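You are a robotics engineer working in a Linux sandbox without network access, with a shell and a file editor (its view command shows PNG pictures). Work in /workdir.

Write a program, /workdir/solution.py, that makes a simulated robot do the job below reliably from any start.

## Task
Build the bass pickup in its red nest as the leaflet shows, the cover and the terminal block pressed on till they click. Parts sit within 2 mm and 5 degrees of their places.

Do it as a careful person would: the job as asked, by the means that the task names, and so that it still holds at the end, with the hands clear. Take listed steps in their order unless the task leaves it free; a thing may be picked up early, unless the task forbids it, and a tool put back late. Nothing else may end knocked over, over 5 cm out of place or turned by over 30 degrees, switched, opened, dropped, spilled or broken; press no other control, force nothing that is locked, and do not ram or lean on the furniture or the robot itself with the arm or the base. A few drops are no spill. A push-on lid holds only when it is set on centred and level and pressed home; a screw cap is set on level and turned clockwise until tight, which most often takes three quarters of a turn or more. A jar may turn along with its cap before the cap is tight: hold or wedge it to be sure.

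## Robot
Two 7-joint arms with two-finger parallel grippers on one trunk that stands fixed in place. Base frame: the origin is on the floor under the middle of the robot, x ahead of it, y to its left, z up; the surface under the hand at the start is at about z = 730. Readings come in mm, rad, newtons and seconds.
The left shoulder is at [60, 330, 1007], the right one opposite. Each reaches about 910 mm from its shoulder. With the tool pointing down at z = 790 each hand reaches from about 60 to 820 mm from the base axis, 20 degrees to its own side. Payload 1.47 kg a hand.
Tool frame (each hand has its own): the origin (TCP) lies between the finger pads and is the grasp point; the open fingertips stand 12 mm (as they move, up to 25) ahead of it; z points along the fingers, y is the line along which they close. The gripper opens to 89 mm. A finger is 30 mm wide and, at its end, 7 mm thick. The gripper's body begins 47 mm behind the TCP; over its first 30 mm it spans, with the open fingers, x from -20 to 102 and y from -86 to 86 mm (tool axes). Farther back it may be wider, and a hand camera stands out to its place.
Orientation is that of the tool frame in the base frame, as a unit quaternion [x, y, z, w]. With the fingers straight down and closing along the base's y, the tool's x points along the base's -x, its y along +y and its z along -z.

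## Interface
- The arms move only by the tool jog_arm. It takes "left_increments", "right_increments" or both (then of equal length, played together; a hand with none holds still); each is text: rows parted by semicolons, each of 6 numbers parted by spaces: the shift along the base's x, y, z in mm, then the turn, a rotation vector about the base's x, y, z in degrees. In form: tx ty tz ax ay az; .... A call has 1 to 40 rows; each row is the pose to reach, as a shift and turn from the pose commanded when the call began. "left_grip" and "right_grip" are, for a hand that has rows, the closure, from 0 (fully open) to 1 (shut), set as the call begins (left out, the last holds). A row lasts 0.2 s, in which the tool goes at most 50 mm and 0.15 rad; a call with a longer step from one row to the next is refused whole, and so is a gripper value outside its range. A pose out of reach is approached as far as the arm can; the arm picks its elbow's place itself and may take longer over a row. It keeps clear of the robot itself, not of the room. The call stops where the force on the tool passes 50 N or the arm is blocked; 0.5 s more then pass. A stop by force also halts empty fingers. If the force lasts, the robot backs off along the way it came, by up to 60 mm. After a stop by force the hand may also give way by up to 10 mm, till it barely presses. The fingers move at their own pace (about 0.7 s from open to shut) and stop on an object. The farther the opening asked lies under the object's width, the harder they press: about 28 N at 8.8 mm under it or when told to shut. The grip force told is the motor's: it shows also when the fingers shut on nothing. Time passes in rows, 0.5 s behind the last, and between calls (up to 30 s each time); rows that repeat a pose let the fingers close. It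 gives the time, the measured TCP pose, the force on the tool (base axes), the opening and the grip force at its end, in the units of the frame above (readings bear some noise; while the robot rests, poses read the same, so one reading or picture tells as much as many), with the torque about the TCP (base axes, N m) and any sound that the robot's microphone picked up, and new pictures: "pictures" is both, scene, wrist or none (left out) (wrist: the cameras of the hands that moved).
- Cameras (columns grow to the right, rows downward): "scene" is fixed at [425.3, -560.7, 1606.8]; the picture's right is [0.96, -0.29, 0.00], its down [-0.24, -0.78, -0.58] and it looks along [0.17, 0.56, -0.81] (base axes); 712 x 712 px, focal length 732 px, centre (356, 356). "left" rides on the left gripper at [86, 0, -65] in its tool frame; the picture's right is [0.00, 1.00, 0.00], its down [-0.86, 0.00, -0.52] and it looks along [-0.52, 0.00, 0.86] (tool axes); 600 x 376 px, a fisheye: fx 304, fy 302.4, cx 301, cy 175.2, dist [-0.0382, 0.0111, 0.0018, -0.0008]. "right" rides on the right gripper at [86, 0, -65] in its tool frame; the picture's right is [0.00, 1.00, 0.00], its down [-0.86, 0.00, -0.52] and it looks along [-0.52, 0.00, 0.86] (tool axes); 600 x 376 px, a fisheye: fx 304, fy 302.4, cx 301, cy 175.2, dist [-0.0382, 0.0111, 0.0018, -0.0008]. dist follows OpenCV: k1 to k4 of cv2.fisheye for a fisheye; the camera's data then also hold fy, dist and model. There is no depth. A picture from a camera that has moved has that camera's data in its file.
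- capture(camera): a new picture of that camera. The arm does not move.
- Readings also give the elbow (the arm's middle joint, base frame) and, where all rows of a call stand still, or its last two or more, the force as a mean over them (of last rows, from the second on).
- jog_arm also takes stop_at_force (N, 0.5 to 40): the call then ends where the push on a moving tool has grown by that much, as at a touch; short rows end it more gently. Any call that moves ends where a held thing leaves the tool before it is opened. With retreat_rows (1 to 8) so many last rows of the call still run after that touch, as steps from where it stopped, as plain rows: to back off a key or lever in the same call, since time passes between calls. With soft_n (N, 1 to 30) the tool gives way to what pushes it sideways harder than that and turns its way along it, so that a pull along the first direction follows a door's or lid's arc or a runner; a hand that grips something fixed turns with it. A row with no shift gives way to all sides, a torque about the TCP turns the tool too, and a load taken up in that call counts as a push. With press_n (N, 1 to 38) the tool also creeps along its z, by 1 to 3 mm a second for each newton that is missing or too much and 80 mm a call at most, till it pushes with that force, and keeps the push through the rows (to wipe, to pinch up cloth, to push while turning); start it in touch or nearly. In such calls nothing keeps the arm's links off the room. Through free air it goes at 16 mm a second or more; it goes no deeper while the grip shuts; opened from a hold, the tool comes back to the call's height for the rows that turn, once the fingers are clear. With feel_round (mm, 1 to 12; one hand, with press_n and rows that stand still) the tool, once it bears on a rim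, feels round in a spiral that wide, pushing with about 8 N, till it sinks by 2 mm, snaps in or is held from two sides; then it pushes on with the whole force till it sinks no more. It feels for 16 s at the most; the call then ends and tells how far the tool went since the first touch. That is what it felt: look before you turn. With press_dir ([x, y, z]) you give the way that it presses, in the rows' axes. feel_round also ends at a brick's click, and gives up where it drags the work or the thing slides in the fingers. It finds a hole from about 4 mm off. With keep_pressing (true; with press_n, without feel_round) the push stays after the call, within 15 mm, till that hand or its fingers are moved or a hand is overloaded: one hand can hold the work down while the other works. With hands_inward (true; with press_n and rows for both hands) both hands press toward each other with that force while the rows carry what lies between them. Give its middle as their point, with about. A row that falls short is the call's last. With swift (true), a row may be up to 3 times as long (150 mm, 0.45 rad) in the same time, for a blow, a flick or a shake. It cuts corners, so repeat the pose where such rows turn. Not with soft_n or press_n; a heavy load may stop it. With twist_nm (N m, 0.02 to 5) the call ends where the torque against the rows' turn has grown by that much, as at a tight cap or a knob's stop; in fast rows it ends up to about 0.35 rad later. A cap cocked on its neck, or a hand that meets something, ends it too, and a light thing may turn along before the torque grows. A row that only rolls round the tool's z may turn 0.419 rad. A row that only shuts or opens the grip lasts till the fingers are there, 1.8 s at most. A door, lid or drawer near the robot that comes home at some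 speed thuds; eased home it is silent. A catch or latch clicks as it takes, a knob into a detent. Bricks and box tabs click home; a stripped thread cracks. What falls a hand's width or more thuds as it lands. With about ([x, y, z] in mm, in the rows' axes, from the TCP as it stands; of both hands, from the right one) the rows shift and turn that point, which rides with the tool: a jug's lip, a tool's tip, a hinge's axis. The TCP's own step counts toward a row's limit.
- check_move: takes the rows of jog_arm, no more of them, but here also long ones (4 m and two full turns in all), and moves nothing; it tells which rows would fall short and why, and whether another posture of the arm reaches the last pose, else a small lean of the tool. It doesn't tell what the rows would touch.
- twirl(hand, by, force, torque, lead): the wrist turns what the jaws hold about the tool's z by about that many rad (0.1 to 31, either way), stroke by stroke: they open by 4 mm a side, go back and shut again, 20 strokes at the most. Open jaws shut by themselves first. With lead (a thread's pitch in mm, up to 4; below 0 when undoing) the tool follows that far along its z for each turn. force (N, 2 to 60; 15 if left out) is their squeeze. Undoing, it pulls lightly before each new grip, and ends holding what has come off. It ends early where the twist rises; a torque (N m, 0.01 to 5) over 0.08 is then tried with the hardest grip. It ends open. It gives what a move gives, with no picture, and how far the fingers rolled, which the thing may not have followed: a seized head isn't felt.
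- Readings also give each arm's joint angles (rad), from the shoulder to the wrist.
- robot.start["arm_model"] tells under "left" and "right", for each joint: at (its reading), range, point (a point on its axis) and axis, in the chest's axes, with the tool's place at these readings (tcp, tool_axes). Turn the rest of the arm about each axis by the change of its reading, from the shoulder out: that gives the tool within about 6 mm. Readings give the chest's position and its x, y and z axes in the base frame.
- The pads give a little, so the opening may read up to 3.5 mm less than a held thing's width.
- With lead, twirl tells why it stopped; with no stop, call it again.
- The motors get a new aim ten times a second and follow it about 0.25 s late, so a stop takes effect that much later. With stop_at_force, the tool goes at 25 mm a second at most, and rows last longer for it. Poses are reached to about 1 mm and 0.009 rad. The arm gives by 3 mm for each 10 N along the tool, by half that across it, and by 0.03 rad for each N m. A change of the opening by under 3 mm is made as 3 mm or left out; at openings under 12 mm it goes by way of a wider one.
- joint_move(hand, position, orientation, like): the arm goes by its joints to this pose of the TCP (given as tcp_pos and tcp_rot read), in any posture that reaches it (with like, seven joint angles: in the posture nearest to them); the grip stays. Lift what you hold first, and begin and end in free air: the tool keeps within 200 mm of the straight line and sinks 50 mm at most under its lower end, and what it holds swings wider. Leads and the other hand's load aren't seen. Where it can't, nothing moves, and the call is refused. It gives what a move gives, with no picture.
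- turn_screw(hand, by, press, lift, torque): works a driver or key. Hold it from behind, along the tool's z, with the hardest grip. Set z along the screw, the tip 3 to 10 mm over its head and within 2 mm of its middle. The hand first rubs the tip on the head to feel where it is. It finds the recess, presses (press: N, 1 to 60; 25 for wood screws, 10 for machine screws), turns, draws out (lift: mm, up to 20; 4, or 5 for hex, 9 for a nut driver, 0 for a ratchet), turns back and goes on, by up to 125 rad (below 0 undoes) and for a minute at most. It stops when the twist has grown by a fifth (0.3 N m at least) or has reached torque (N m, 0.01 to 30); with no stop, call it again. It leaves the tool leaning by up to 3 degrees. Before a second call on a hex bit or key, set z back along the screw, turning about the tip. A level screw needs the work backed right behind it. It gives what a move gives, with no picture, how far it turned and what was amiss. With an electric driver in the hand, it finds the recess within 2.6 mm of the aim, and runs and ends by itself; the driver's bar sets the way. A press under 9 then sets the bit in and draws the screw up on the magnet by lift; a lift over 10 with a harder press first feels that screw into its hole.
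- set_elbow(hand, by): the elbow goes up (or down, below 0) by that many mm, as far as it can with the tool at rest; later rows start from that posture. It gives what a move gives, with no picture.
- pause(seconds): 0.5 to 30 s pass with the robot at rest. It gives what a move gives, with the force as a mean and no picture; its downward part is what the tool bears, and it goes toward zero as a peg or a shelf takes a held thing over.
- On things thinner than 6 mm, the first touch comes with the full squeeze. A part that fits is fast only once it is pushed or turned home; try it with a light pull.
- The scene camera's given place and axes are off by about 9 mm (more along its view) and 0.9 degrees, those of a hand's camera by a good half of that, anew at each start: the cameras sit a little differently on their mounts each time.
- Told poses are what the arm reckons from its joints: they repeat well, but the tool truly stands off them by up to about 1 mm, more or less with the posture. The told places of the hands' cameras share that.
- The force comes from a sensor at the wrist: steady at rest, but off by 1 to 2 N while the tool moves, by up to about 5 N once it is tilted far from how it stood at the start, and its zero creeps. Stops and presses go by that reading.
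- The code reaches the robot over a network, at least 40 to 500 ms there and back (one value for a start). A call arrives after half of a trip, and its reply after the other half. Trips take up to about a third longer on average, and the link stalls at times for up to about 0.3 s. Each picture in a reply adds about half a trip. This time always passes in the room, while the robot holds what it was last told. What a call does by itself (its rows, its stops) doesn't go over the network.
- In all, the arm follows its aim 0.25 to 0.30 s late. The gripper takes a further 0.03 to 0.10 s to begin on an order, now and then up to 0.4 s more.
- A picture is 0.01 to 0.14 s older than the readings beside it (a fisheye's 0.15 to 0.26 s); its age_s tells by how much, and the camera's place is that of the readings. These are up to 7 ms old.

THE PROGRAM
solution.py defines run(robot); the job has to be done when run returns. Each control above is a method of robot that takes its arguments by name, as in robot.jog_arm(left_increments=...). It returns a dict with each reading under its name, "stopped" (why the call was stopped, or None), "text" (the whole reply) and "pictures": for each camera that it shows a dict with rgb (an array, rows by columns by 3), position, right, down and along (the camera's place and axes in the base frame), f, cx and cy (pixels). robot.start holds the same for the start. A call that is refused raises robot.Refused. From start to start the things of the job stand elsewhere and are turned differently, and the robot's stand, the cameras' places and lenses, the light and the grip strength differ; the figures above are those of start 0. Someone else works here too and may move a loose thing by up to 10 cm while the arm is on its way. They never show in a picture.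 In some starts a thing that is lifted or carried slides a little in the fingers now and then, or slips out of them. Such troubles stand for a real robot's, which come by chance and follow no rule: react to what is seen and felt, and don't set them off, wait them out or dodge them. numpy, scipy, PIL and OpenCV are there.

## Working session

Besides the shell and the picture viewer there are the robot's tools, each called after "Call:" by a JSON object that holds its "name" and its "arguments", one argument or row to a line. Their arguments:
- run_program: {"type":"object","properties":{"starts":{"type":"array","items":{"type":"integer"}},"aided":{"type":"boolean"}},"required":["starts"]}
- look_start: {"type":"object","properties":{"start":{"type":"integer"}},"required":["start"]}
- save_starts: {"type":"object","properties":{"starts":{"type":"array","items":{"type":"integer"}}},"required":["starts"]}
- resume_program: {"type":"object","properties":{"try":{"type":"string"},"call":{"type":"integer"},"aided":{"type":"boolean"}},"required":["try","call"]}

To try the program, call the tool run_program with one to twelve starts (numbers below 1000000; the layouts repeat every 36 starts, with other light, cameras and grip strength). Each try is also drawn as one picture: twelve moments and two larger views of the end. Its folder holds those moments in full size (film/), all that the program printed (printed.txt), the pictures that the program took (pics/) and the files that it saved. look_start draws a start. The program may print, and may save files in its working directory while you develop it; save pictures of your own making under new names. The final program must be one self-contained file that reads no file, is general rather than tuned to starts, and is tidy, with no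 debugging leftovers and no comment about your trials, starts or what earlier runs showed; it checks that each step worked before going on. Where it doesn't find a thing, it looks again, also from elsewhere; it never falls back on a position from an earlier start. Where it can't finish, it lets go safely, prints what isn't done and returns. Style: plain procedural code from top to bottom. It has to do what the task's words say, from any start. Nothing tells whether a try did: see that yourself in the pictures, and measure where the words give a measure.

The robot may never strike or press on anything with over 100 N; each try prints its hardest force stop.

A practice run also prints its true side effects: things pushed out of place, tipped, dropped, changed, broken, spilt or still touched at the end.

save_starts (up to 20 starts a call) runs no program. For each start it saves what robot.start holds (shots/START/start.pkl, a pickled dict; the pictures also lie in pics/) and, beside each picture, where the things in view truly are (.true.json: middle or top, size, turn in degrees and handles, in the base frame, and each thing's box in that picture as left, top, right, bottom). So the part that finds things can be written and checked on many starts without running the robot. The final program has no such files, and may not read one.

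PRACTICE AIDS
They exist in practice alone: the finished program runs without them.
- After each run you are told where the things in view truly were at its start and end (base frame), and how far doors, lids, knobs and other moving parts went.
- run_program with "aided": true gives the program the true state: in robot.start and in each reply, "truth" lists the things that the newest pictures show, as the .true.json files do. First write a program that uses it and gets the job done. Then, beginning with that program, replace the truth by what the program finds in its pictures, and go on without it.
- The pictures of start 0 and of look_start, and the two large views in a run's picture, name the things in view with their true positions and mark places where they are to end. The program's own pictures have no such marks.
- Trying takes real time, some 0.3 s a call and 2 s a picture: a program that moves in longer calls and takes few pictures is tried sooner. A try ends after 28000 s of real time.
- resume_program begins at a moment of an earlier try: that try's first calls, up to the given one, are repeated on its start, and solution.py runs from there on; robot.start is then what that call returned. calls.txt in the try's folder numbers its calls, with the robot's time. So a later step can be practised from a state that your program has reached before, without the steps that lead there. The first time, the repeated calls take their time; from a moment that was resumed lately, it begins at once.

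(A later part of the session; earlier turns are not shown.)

```bash
cd /workdir && wc -l src/* && cat mk.sh ed.py && cat src/a_geometry.py src/b_parts.py
```

```text
  209 src/a_geometry.py
  124 src/b_parts.py
  271 src/c_motion.py
  663 src/d_vision.py
  246 src/e_planning.py
  426 src/f_work.py
 1939 total
#!/bin/bash
# mk.sh [extra files]: build solution.py
cd /workdir; cat src/*.py "$@" > solution.py; python3 -m pyflakes solution.py 2>/dev/null | head; python3 -c "compile(open('solution.py').read(),'s','exec')"; wc -l solution.py
def sub(path, old, new, n=1):
    path='/workdir/src/'+path if '/' not in path else path
    s=open(path).read(); assert s.count(old)>=1, (path, old[:60])
    if n==1: assert s.count(old)==1, (path, old[:60], s.count(old))
    open(path,'w').write(s.replace(old,new))
def swap(path, name, new):
    """replace a whole top-level function"""
    import re
    path='/workdir/src/'+path if '/' not in path else path
    s=open(path).read(); m=re.search(r'^def %s\(.*?(?=^\S|\Z)'%name, s, re.S|re.M)
    m=re.search(r'^def %s\((?:.*\n)(?:(?:[ \t].*|)\n)*'%name, s+'\n', re.M); assert m, name
    tail=s[m.end():]
    open(path,'w').write((s[:m.start()]+(new.strip('\n')+'\n\n\n' if new.strip() else '')+tail).rstrip('\n')+'\n')
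from itertools import product

import cv2
import numpy as np
from scipy import ndimage
from scipy.spatial.transform import Rotation

X, Y, Z = np.eye(3)


# ---------------------------------------------------------------- frames (4 x 4, mm)

def frame(place=(0, 0, 0), axes=None):
    pose = np.eye(4)
    pose[:3, 3] = place
    if axes is not None:
        pose[:3, :3] = axes
    return pose


def turn(axis, degrees):
    return frame(axes=cv2.Rodrigues(np.asarray(axis, float) * np.radians(degrees))[0])


def shift(x=0.0, y=0.0, z=0.0):
    return frame((x, y, z))


def inverse(pose):
    return frame(-pose[:3, :3].T @ pose[:3, 3], pose[:3, :3].T)


def carry(pose, points):
    return np.asarray(points, float) @ pose[:3, :3].T + pose[:3, 3]


def nudge(six):
    """The frame of a shift (mm) and a rotation vector (degrees)."""
    return frame(six[:3], cv2.Rodrigues(np.radians(np.asarray(six[3:6], float)))[0])


def turn_between(start, goal):
    """Rotation vector (degrees, base axes) that takes one frame's axes to another's."""
    return np.degrees(Rotation.from_matrix(goal[:3, :3] @ start[:3, :3].T).as_rotvec())


def unit(vectors):
    vectors = np.asarray(vectors, float)
    return vectors / (np.linalg.norm(vectors, axis=-1, keepdims=True) + 1e-12)


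def heading(direction):
    return np.degrees(np.arctan2(direction[1], direction[0]))


def lean(direction):
    """Degrees between a direction and straight up."""
    return np.degrees(np.arccos(np.clip(unit(direction)[2], -1, 1)))


# ---------------------------------------------------------------- lenses

def to_pixels(lens, points):
    """Pixels of points given in the camera's own frame."""
    x, y, z = points[..., 0], points[..., 1], points[..., 2]
    if lens["dist"] is None:
        scale = 1 / np.maximum(z, 1e-6)
    else:
        radius = np.hypot(x, y) + 1e-9
        angle = np.arctan2(radius, z)
        square, (k1, k2, k3, k4) = np.minimum(angle, 1.5) ** 2, lens["dist"]
        scale = angle * (1 + square * (k1 + square * (k2 + square * (k3 + square * k4)))) / radius
    return np.stack([lens["cx"] + lens["fx"] * scale * x, lens["cy"] + lens["fy"] * scale * y], -1)


def to_rays(lens, pixels):
    """Unit rays of pixels, in the camera's own frame."""
    pixels = np.asarray(pixels, float)
    x = (pixels[..., 0] - lens["cx"]) / lens["fx"]
    y = (pixels[..., 1] - lens["cy"]) / lens["fy"]
    if lens["dist"] is None:
        return unit(np.stack([x, y, np.ones_like(x)], -1))
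    bent = np.hypot(x, y) + 1e-9
    angle = bent
    for _ in range(6):
        angle = bent / np.polyval([*lens["dist"][::-1], 1], angle ** 2)
    return np.stack([np.sin(angle) * x / bent, np.sin(angle) * y / bent, np.cos(angle)], -1)


def sample(image, pixels):
    """Values of an image at an array of pixels of any shape."""
    flat = np.clip(pixels, -5, 5000).reshape(-1, 2).astype(np.float32)
    count = len(flat)
    flat = np.concatenate([flat, np.zeros((-count % 1024 or 1024, 2), np.float32)]).reshape(-1, 1024, 2)
    values = cv2.remap(image, flat, None, cv2.INTER_LINEAR, borderMode=cv2.BORDER_REPLICATE)
    return values.reshape(-1, *image.shape[2:])[:count].reshape(*pixels.shape[:-1], *image.shape[2:])


# ---------------------------------------------------------------- edge models
# An edge model is an array with one row for each sample: its place, the edge's
# direction, the normals of the two faces that meet there, and, for the flank
# of a rod, the rod's signed radius.

def edge(start, end, face_a, face_b, step=2.0, radius=0.0):
    start, end = np.asarray(start, float), np.asarray(end, float)
    count = max(2, int(np.linalg.norm(end - start) / step + 0.37))
    places = start + (end - start) * ((np.arange(count) + 0.5) / count)[:, None]
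    rest = np.r_[unit(end - start), face_a, face_b, radius]
    return np.hstack([places, np.tile(rest, (count, 1))])


def arc(x, y, z, radius, face=Z, outward=1, span=(0, 360), count=20):
    angles = np.radians(span[0] + (span[1] - span[0]) * (np.arange(count) + 0.5) / count)
    spokes = np.stack([np.cos(angles), np.sin(angles), np.zeros(count)], 1)
    return np.hstack([spokes * radius + (x, y, z), np.cross(Z, spokes), np.tile(face, (count, 1)),
                      spokes * outward, np.zeros((count, 1))])


def rim(x, y, z, length, width, corner=0.0, face=Z, outward=1, step=2.0):
    """The outline of a level rectangle with rounded corners."""
    a, b = length / 2, width / 2
    clip = max(corner, 0.6)
    pieces = []
    for s in (1, -1):
        pieces.append(edge((x - a + clip, y + s * b, z), (x + a - clip, y + s * b, z), face, Y * s * outward, step))
        pieces.append(edge((x + s * a, y - b + clip, z), (x + s * a, y + b - clip, z), face, X * s * outward,
                           min(step, width / 6)))
    if corner > 2.5:
        for k, (sx, sy) in enumerate(((1, 1), (-1, 1), (-1, -1), (1, -1))):
            pieces.append(arc(x + sx * (a - corner), y + sy * (b - corner), z, corner, face, outward,
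                              (90 * k, 90 * k + 90), 8 if corner > 7 else 3))
    return np.vstack(pieces)


def rod(x, y, low, high, radius, step=1.5):
    return np.vstack([edge((x, y, low), (x, y, high), Z, -Z, step, s * radius) for s in (1, -1)])


def cuboid(x, y, low, high, length, width, step=2.0):
    posts = [edge((x + sx * length / 2, y + sy * width / 2, low + 0.5),
                  (x + sx * length / 2, y + sy * width / 2, high - 0.5), X * sx, Y * sy, step)
             for sx in (1, -1) for sy in (1, -1)]
    return np.vstack([rim(x, y, high, length, width, step=step),
                      rim(x, y, low, length, width, face=-Z, step=step), *posts])


def cube_faces():
    """The outlines of the six faces of a cube that spans -1 to 1, as rows of points."""
    run, ones = np.linspace(-1, 1, 8), np.ones(8)
    square = np.stack([np.r_[run, ones, -run, -ones], np.r_[-ones, run, ones, -run], np.ones(32)], 1)
    return np.array([np.roll(square * side, axis, 1) for side in (1, -1) for axis in range(3)])


CUBE_FACES = cube_faces()


def box(x, y, low, high, length, width):
    """A solid block, as its frame and half sizes."""
    return shift(x, y, (low + high) / 2), np.array([length, width, high - low]) / 2


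def moved(pose, boxes, grow=0.0):
    return [(pose @ centre, half + grow) for centre, half in boxes]


def hidden(eye, points, boxes):
    """Which points have one of the boxes between them and the eye."""
    result = np.zeros(len(points), bool)
    for centre, half in boxes:
        back = inverse(centre)
        origin = carry(back, eye)
        way = carry(back, points) - origin
        way[np.abs(way) < 1e-9] = 1e-9
        near, far = (-half - origin) / way, (half - origin) / way
        enter, leave = np.minimum(near, far).max(1), np.maximum(near, far).min(1)
        result |= (enter < leave) & (enter < 1) & (leave > 0)
    return result


def gap_to(points, boxes):
    """Distance of each point from the nearest box, negative inside it."""
    result = np.full(len(points), 1e3)
    for centre, half in boxes:
        over = np.abs(carry(inverse(centre), points)) - half
        result = np.minimum(result, np.linalg.norm(np.maximum(over, 0), axis=1) + np.minimum(over.max(1), 0))
    return result


def lift_needed(tools, boxes, around):
    """For each tool frame, how far it must rise before its boxes clear the boxes around (below 0: room to spare)."""
    placed = tools[:, None] @ np.array([centre for centre, _ in boxes])
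    halves = np.array([half for _, half in boxes])
    stands, sizes = np.array([centre for centre, _ in around]), np.array([half for _, half in around])
    extents = (np.abs(placed[..., :3, :3]) @ halves[..., None])[..., 0]
    spans = (np.abs(stands[:, :3, :3]) @ sizes[..., None])[..., 0]
    apart = placed[:, :, None, :3, 3] - stands[:, :3, 3]
    apart[..., :2] = np.abs(apart[..., :2])
    n, b, m = np.nonzero((apart < extents[:, :, None] + spans + (0, 0, 20)).all(-1))
    own, other = placed[n, b, :3, :3], stands[m, :3, :3]
    a, c = own.transpose(0, 2, 1), other.transpose(0, 2, 1)
    axes = np.concatenate([a, c, np.cross(a[:, :, None], c[:, None]).reshape(-1, 9, 3)], 1)
    touch = np.abs(axes @ own) @ halves[b, :, None] + np.abs(axes @ other) @ sizes[m, :, None] + 1e-4
    offset = axes @ (placed[n, b, :3, 3] - stands[m, :3, 3])[..., None]
    rate = np.where(np.abs(axes[..., 2:]) < 1e-9, 1e-9, axes[..., 2:])
    first, second = ((-touch - offset) / rate)[..., 0], ((touch - offset) / rate)[..., 0]
    low, high = np.minimum(first, second).max(1), np.maximum(first, second).min(1)
    result = np.full(len(tools), -20.0)
    np.maximum.at(result, n[low < high], high[low < high])
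    return result


# ---------------------------------------------------------------- the parts
# A part's frame lies in the middle of its body, with z up as the part sits in the
# pickup. The jaws take it across y. The nest's frame lies on its top, amid its guides,
# with x toward the header's end.

SIZE = {"baseplate": (126.4, 54, 5), "spacer": (62, 6, 6), "magnet": (62, 12, 6),
        "cream": (95, 22, 13), "black": (95, 22, 13), "pole": (9, 9, 22),
        "cover": (101.5, 52.2, 19.4), "block": (12, 22, 15), "pair of pins": (3, 26.4, 15)}
MIDDLE, ROW, PITCH, PIN, SIDE_POCKET, HEADER = -10.0, 11.7, 19.05, 42.7, 20.2, 54.5
HOLES = [(k - 1.5) * PITCH for k in range(4)]
NEST_HEIGHT, MAT_HEIGHT, REST_HEIGHT, GUIDE_HEIGHT = 22.0, 10.0, 8.0, 2.0

# The leaflet's steps: each part's name and its seat (the baseplate's on the nest, the others' on the baseplate).
SEATS = {"baseplate": shift(0, 0, 2.5),
         "spacer 1": shift(MIDDLE, SIDE_POCKET, 3.2), "spacer 2": shift(MIDDLE, -SIDE_POCKET, 3.2),
         "magnet": shift(MIDDLE, 0, 3.2),
         "cream bobbin": shift(MIDDLE, ROW, 13), "black bobbin": shift(MIDDLE, -ROW, 13),
         **{f"pole {k + 1}": shift(MIDDLE + HOLES[k % 4], ROW if k < 4 else -ROW, 13.5) for k in range(8)},
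         "cover": shift(MIDDLE, 0, 12.2), "block": shift(HEADER, 0, 10)}

# How far above its seat a part first meets what guides it, and from how high it may slide home alone.
ENTRY = {"baseplate": 2.5, "spacer": 2.5, "magnet": 2.5, "cream": 11.5, "black": 11.5,
         "pole": 16.5, "cover": 16.5, "block": 7.0}
SLIDE = {"baseplate": 0.5, "spacer": 0.6, "magnet": 0.6, "cream": 6.5, "black": 6.5,
         "pole": 10.0, "cover": 0.0, "block": 0.0}
# How far above its seat a part may stop and yet surely be in its guides; the flat ones are always felt in.
SURELY_IN = {"cream": 3.0, "black": 3.0, "pole": 3.5, "cover": 3.0, "block": 1.5}
FEEL_FORCE = {"cover": 10, "block": 22}
SPACER_WIDTH = 6.05    # a spacer is higher than wide: in jaws that read more than this, it lies on its side
BARS, CLICKING = ("spacer", "magnet"), ("cover", "block")


def kind_of(name):
    return name.split()[0]


def edges_of_nest():
    guides = [rim(s * 67, 0, 1.8, 6, 40) for s in (1, -1)]
    guides += [rim(s * 55.7, t * 30.8, 1.8, 13.5, 6) for s in (1, -1) for t in (1, -1)]
    return np.vstack([rim(-2, 0, -1.9, 176, 90, 6, step=3), *guides])


def edges_of_baseplate():
    length, width, _ = SIZE["baseplate"]
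    pieces = [rim(0, 0, 2.5, length, width, 3), rim(0, 0, -2.5, length, width, 3, face=-Z),
              cuboid(HEADER, 0, 2.5, 9.5, 5, 15, 1.2), rim(MIDDLE, 0, 2.5, 63.2, 13.1, outward=-1, step=3)]
    for s in (1, -1):
        pieces.append(rim(MIDDLE, s * SIDE_POCKET, 2.5, 63.2, 7, outward=-1, step=3))
        pieces += [rod(MIDDLE + t * PIN, s * ROW, 3.5, 14.5, 1.5) for t in (1, -1)]
    return np.vstack(pieces)


def edges_of_bobbin():
    return np.vstack([rim(0, 0, 6.5, 95, 22, 9), rim(0, 0, -6.5, 95, 22, 9, face=-Z),
                      *[arc(x, 0, 6.5, 5, outward=-1) for x in HOLES],
                      *[arc(s * PIN, 0, 6.5, 2, outward=-1, count=8) for s in (1, -1)]])


def edges_of_cover():
    length, width, height = SIZE["cover"]
    return np.vstack([rim(0, 0, height / 2, length, width, 3), rim(0, 0, -height / 2, length, width, 3, face=-Z),
                      *[arc(x, s * ROW, height / 2, 5.5, outward=-1, count=16) for x in HOLES for s in (1, -1)]])


def edges_of_pole():
    return np.vstack([arc(0, 0, 11, 4, count=24), arc(0, 0, -11, 4, face=-Z, count=24), rod(0, 0, -9.5, 9.5, 4.5)])


EDGES = {"nest": edges_of_nest(), "baseplate": edges_of_baseplate(),
         "spacer": cuboid(0, 0, -3, 3, 62, 6), "magnet": cuboid(0, 0, -3, 3, 62, 12),
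         "cream": edges_of_bobbin(), "black": edges_of_bobbin(), "pole": edges_of_pole(),
         "cover": edges_of_cover(), "block": cuboid(0, 0, -7.5, 7.5, 12, 22, 1.2)}

OUTLINES = {kind: np.vstack([rim(0, 0, s * height / 2, length, width, corner, face=s * Z) for s in (1, -1)])
            for kind, corner in (("baseplate", 3), ("cream", 9), ("black", 9), ("cover", 3))
            for length, width, height in [SIZE[kind]]}
OUTLINES.update({kind: EDGES[kind] for kind in ("spacer", "magnet", "pole", "block")})
OUTLINES["disc"] = arc(0, 0, 11, 4.2, count=32)
OUTLINES["disc"][:, 9:12] -= 1.5 * Z

SOLIDS = {kind: [(frame(), np.array(size) / 2)] for kind, size in SIZE.items()}
SOLIDS["baseplate"] += [box(HEADER, 0, 2.5, 9.5, 5, 15)]
SOLIDS["baseplate"] += [box(MIDDLE + t * PIN, s * ROW, 2.5, 17.5, 3, 3) for s in (1, -1) for t in (1, -1)]
SOLIDS["nest"] = [box(-2, 0, -NEST_HEIGHT, 0, 176, 90), *[box(s * 67, 0, 0, GUIDE_HEIGHT, 6, 40) for s in (1, -1)],
                  *[box(s * 55.7, t * 30.8, 0, GUIDE_HEIGHT, 13.5, 6) for s in (1, -1) for t in (1, -1)]]


def spins_of(kind):
    """The turns about its own z that leave a part looking the same."""
    step = {"baseplate": 360, "pole": 15}.get(kind, 180)
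    return np.array([turn(Z, angle) for angle in range(0, 360, step)])


def is_slim(kind):
    return SIZE[kind][0] > 4 * SIZE[kind][1]


def on_side(pose):
    return abs(pose[2, 1]) > 0.85


def roll_of(pose):
    """How many degrees a part is rolled about its y, away from upright, to the nearest quarter turn."""
    return 0 if on_side(pose) else int(90 * round(np.degrees(np.arctan2(-pose[2, 0], pose[2, 2])) / 90)) % 360


def lying(pose):
    """The quarter turns by which a part lies away from upright."""
    return turn(X, 90 * np.sign(pose[2, 1])) if on_side(pose) else turn(Y, roll_of(pose))


def resting(kind, pose):
    """A frame amid a part with z up as it lies, and the part's sizes along that frame's axes."""
    return pose @ inverse(lying(pose)), np.abs(lying(pose)[:3, :3]) @ SIZE[kind]


def corners_of(kind):
    return np.array(list(product((-0.5, 0.5), repeat=3))) * SIZE[kind]


def half_height(kind, pose):
    return np.abs(pose[2, :3]) @ SIZE[kind] / 2
```

```bash
cd /workdir && cat src/c_motion.py
```

```text
# ---------------------------------------------------------------- what is known

HANDS = ("right", "left")
SIDE = {"left": 1, "right": -1}
DOWN = turn(Y, 180)
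MOUNT = frame((86.2, 0, -65), np.array([[0, 1, 0], [-0.8563, 0, -0.5165], [-0.5165, 0, 0.8563]]).T)
ELBOW_OUT = [-1.0, 1.5, 2.0, 1.96, -1.3, 1.95, -2.1]
FULL_OPEN = 89.0
ELBOW_ROOM = 695.0    # how far to the side of the nest an elbow may go, for the room's wall

session = {}    # the robot, and the hand that is at work
arms = {}       # for each hand: its last readings and its camera's calibration
bench = {}      # the nest, the mat and the fixed things around them
loose = {}      # for each kind, the poses of the parts that lie about
fitted = {}     # for each part that is in, its pose on the baseplate (the baseplate's on the nest)


def pose_in_nest(name):
    on_nest = bench["nest"] @ fitted["baseplate"]
    return on_nest if name == "baseplate" else on_nest @ fitted[name]


def assembly(berths={}):
    """Boxes for the nest and all that is in it, some kinds with a berth around them."""
    boxes = moved(bench["nest"], SOLIDS["nest"])
    for name in fitted:
        boxes += moved(pose_in_nest(name), SOLIDS[kind_of(name)], berths.get(kind_of(name), 0) * (X + Y))
    return boxes


def others(kind, but):
    """The poses of the loose parts of a kind, except for one that lies at that pose."""
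    return [pose for pose in loose[kind] if but is None or not np.allclose(pose[:2, 3], but[:2, 3])]


def obstacles(but=None):
    """Boxes for all that a hand could hit, except the loose part at that pose."""
    if "racks" not in bench:
        return [box(650, 0, 600, 800, 900, 1400)]
    boxes = bench["floors"] + bench["leaflet"] + bench["racks"] + assembly({"pole": 0.7, "cover": 3.5})
    for kind in loose:
        boxes += [solid for pose in others(kind, but) for solid in moved(pose, SOLIDS[kind], (2.5, 2.5, 1.0))]
    return boxes


# ---------------------------------------------------------------- the arms

def fingertip(width):
    """How far the fingertips stand ahead of the TCP at an opening."""
    return np.sqrt(55 ** 2 - (width / 2 - 9) ** 2) - 29.6


def hand_boxes(narrow, wide):
    """Boxes, in the tool's frame, for all that the hand fills between two openings."""
    tip = fingertip(np.clip(18, narrow, wide))
    boxes = [box(0, 0, -47, tip - 40, 40, wide + 72), box(0, 0, -77, -47, 42, 172), box(82, 0, -110, -47, 44, 50),
             box(0, 0, -140, -77, 90, 130), box(0, 0, -200, -140, 160, 160), box(0, 0, -320, -200, 220, 220)]
    inner = narrow / 2 + 0.3
    for outer, back, front in ((wide / 2 + 7.6, tip - 16.5, tip), (wide / 2 + 12.6, tip - 40, tip - 16)):
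        boxes += [box(0, s * (inner + outer) / 2, back, front, 30, outer - inner) for s in (1, -1)]
    return boxes


def to_shoulder(hand, tools):
    """From the wrist to the shoulder, for one tool frame or a stack of them."""
    return np.array([60, 330 * SIDE[hand], 1007]) - (tools[..., :3, 3] - 246.8 * tools[..., :3, 2])


def to_elbow(hand, tools, outward):
    """From the wrist to the elbow, when that share of the arm's bend points out to the side."""
    way = to_shoulder(hand, tools)
    bend = np.sqrt(np.maximum(361 ** 2 - np.sum(way ** 2, -1, keepdims=True) / 4, 0))
    return 0.55 * way + outward * bend * SIDE[hand] * unit(np.cross(way, Z))


def elbow_room(hand, tools):
    """How much farther out the elbow could go."""
    out = 330 + SIDE[hand] * (to_elbow(hand, tools, 0.92) - to_shoulder(hand, tools))[..., 1]
    return ELBOW_ROOM + (SIDE[hand] * bench["nest"][1, 3] if "nest" in bench else -145) - out


def wrist_angle(hand, tools):
    """The angle (degrees) that the last joint would take, with the elbow held out to the side."""
    elbow = to_elbow(hand, tools, 0.8)
    seen = np.arctan2(np.sum(elbow * tools[..., :3, 1], -1), np.sum(elbow * tools[..., :3, 0], -1))
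    return (SIDE[hand] * np.degrees(seen) + 10.6) % 360 - 180


def strain(hand, tools):
    """How awkward tool frames are for an arm: zero at ease, infinite out of reach."""
    way = to_shoulder(hand, tools)
    span = np.linalg.norm(way, axis=-1)
    along = np.sum(way * tools[..., :3, 2], -1)
    stretch = np.hypot(along, np.sqrt(span ** 2 - along ** 2) - 76)
    wrist, room = np.abs(wrist_angle(hand, tools)), elbow_room(hand, tools)
    cost = sum(np.maximum(excess, 0) ** 2 for excess in (
        (stretch - 615) / 20, (wrist - 130) / 15, (along / span - 0.3) / 0.2, (380 - span) / 40, (20 - room) / 12))
    beyond = (stretch > 641) | (wrist > 158) | (along > 0.65 * span) | (span < 300) | (room < 0)
    return np.where(beyond | (tools[..., 2, 2] > -0.53), np.inf, cost)


def note(reply):
    """Take over a reply's readings, and return a view for each hand camera's picture in it."""
    views = {}
    session["clicks"] += any(word in str(reply.get("heard")) for word in ("click", "snap"))
    for hand, arm in arms.items():
        arm.update(told=frame(reply[hand + "_tcp_pos"], Rotation.from_quat(reply[hand + "_tcp_rot"]).as_matrix()),
                   width=reply[hand + "_width"], squeeze=reply[hand + "_gripper_force"],
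                   wrist=np.degrees(reply[hand + "_joint angles"][6]))
        picture = reply["pictures"].get(hand)
        if picture:
            views[hand] = {"hand": hand, "told": arm["told"], "width": arm["width"], "rgb": picture["rgb"],
                           "light": (picture["rgb"].astype(np.float32) / 255) ** 2.2,
                           "fx": picture["f"], "fy": picture["fy"], "cx": picture["cx"], "cy": picture["cy"],
                           "dist": list(picture["dist"])}
    return views


def tool(hand):
    return frame(arms[hand]["offset"]) @ arms[hand]["told"]


def aim(hand):
    """The pose that a hand was last told to take. The tool stands within a millimetre of it."""
    return frame(arms[hand]["offset"]) @ arms[hand]["aim"]


def settle(hand, sent=None):
    """Keep track of a hand's aim: the pose that it was sent to, drawn toward the readings."""
    arm = arms[hand]
    arm["aim"] = arm["told"]
    if sent is not None:
        way, swing = (sent - tool(hand))[:3, 3], turn_between(tool(hand), sent)
        if np.linalg.norm(way) < 2 and np.linalg.norm(swing) < 1.5:
            arm["aim"] = frame(arm["told"][:3, 3] + 0.75 * way, (turn(swing, 0.75) @ arm["told"])[:3, :3])


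def raised(pose, height, up=Z):
    return frame(height * up) @ pose


def between(start, goal, step=45.0):
    """Frames on the straight, shortest way to a goal, each within one row of the last."""
    way, swing = goal[:3, 3] - start[:3, 3], turn_between(start, goal)
    count = max(1, int(np.ceil(max(np.linalg.norm(way) / step, np.linalg.norm(swing) / 8))))
    return [frame(start[:3, 3] + way * k / count, (turn(swing, k / count) @ start)[:3, :3])
            for k in range(1, count + 1)]


def rows_text(start, frames):
    rows = [np.r_[pose[:3, 3] - start[:3, 3], turn_between(start, pose)] for pose in frames]
    return "; ".join(" ".join(f"{value:.3f}" for value in row) for row in rows)


def jog(hand, frames, opening=None, look=False, **options):
    """Move a hand through frames. Returns the reply, with the view under "view" if one was asked for."""
    frames = list(frames) + [frames[-1]] * (2 if look else 0)
    if opening is not None:
        options[hand + "_grip"] = float(np.clip(1 - opening / FULL_OPEN, 0, 1))
    while True:
        rows, frames = frames[:40], frames[40:]
        options[hand + "_increments"] = rows_text(aim(hand), rows)
        reply = session["robot"].jog_arm(pictures="wrist" if look and not frames else "none", **options)
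        reply["view"] = note(reply).get(hand)
        settle(hand, None if reply["stopped"] or "press_n" in options else rows[-1])
        if not frames or reply["stopped"]:
            return reply
        frames = between(aim(hand), frames[0], 48)[:-1] + frames


def route(hand, start, goal, wrist):
    """Frames from start to goal, with the hand turning the way round that its wrist allows."""
    swing = np.cross(start[:3, 2], goal[:3, 2])
    swing = unit(swing) * np.degrees(np.arctan2(np.linalg.norm(swing), start[:3, 2] @ goal[:3, 2]))
    twist = heading((turn(swing, 1) @ start)[:3, :3].T @ goal[:3, 0])
    twist += 360 * round((SIDE[hand] * (wrist - wrist_angle(hand, goal)) - twist) / 360)
    way = goal[:3, 3] - start[:3, 3]
    count = int(max(np.linalg.norm(way) / 40, (abs(twist) + np.linalg.norm(swing)) / 7.9)) + 1
    return np.array([frame(start[:3, 3] + way * part, (turn(swing, part) @ start @ turn(Z, twist * part))[:3, :3])
                     for part in np.arange(count + 1) / count])


def safe_route(hand, goal, boxes):
    """A route that rises over all in its way, and swerves toward the robot round what is too tall."""
    start = aim(hand)
    straight = route(hand, start, goal, arms[hand]["wrist"])
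    boxes, around = moved(frame(), boxes, 5.0), obstacles()
    choices = []
    for swerve in (0, 40, 80, 130):
        path = straight.copy()
        path[:, 0, 3] -= swerve * np.sin(np.linspace(0, np.pi, len(path))) ** 0.5
        needed = path[:, 2, 3] + lift_needed(path, boxes, around) + 6
        needed = ndimage.maximum_filter1d(np.maximum(needed, path[:, 2, 3]), 3, mode="nearest")
        path[:, 2, 3] = np.minimum(np.maximum.accumulate(needed), np.maximum.accumulate(needed[::-1])[::-1])
        excess = path[:, 2, 3].max() - straight[:, 2, 3].max()
        choices.append((max(excess - 60, 0) + 0.1 * swerve + 20 * np.isinf(strain(hand, path)).sum(), path))
        if choices[-1][0] <= 0.1 * swerve:
            break
    path = min(choices, key=lambda choice: choice[0])[1]
    frames = between(start, path[0], 15) + [path[0]] if path[0][2, 3] > start[2, 3] + 0.5 else []
    for here, there in zip(path[:-1], path[1:]):
        frames += between(here, there)
    return frames + (between(path[-1], goal, 20) if path[-1][2, 3] > goal[2, 3] + 0.01 else [])


def travel(hand, goal, opening=None, load=(), look=False):
    """Bring a hand to a goal through free air, after the other hand has made room. It stops if its load falls."""
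    other = session.get("hand")
    session["hand"] = hand
    if other not in (None, hand):
        park(other)
    width = arms[hand]["width"]
    boxes = hand_boxes(*sorted((width, width if opening is None else opening))) + list(load)
    for _ in range(3):
        reply = jog(hand, safe_route(hand, goal, boxes), opening, look)
        if not reply["stopped"] or (load and arms[hand]["width"] < width - 2.5):
            return reply
        jog(hand, between(aim(hand), frame((-15, 0, 35)) @ aim(hand), 10))
    raise RuntimeError(reply["stopped"])


def park(hand):
    """Take an empty hand out to its own side, turning it only as far as needed."""
    goals = np.array([shift(x, y * SIDE[hand], 950) @ turn(Z, yaw) @ DOWN
                      for x, y, yaw in product((420, 490, 560), (470, 420, 370, 320), range(0, 360, 15))])
    turning = np.abs(wrist_angle(hand, goals) - arms[hand]["wrist"])
    goal = goals[np.argmin(strain(hand, goals) + turning / 40 + goals[:, 0, 3] / 150 - np.abs(goals[:, 1, 3]) / 50)]
    width = arms[hand]["width"]
    jog(hand, safe_route(hand, goal, hand_boxes(width, width)))


def viewpoint(hands, point, distance, sights=(Z,), yaw=None):
    """The hand and the tool frame that best see a point from one of these directions, and from about that yaw."""
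    choices = []
    for hand in hands:
        across = unit(np.cross(Z, to_shoulder(hand, frame(point))))
        for tilt, angle, aside in product((0, 10, 20, 30, 40), range(0, 360, 15), (0, -22, 22)):
            pose = turn(across, tilt) @ turn(Z, angle) @ DOWN
            aim = pose @ MOUNT @ turn(X, 4) @ turn(Y, aside) @ shift(z=distance)
            pose[:3, 3] = point - aim[:3, 3]
            off = np.degrees(np.arccos(np.clip(np.max(unit(sights) @ -aim[:3, 2]), -1, 1)))
            away = (np.linalg.norm(turn_between(tool(hand), pose)) / 150 if yaw is None
                    else abs((angle - yaw + 180) % 360 - 180) / 20)
            choices.append((strain(hand, pose) + tilt / 10 + abs(aside) / 12 + (off / 22) ** 2 + away
                            + (0 if hand == session.get("hand") else 1), hand, pose))
    clear = lift_needed(np.array([pose for _, _, pose in choices]), hand_boxes(12, FULL_OPEN), obstacles()) < -12
    cost, hand, pose = min(((cost if ok else np.inf, hand, pose) for (cost, hand, pose), ok in zip(choices, clear)),
                           key=lambda choice: choice[0])
    return (hand, pose) if np.isfinite(cost) else (None, None)


def get_ready(robot):
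    """Take the first readings and swing both elbows out, which lets each hand cross the middle."""
    for known in (session, arms, bench, loose, fitted):
        known.clear()
    session.update(robot=robot, failed=[], askew=[], clicks=0)
    for hand in HANDS:
        arms[hand] = {"offset": np.zeros(3), "mount": MOUNT}
    note(robot.start)
    for hand, place in (("right", [480, -370, 980]), ("left", [540, 200, 980])):
        note(robot.joint_move(hand=hand, position=place, orientation=[0, 1, 0, 0], like=ELBOW_OUT))
        settle(hand)


def survey_pose(hand, x, y, z):
    """The tool frame that has a hand's camera look down on the bench from that place."""
    pose = turn(Z, 90 * SIDE[hand]) @ turn(Y, 15) @ DOWN
    pose[:3, 3] = np.array([x, y, z]) - (pose @ MOUNT)[:3, 3]
    return pose
```

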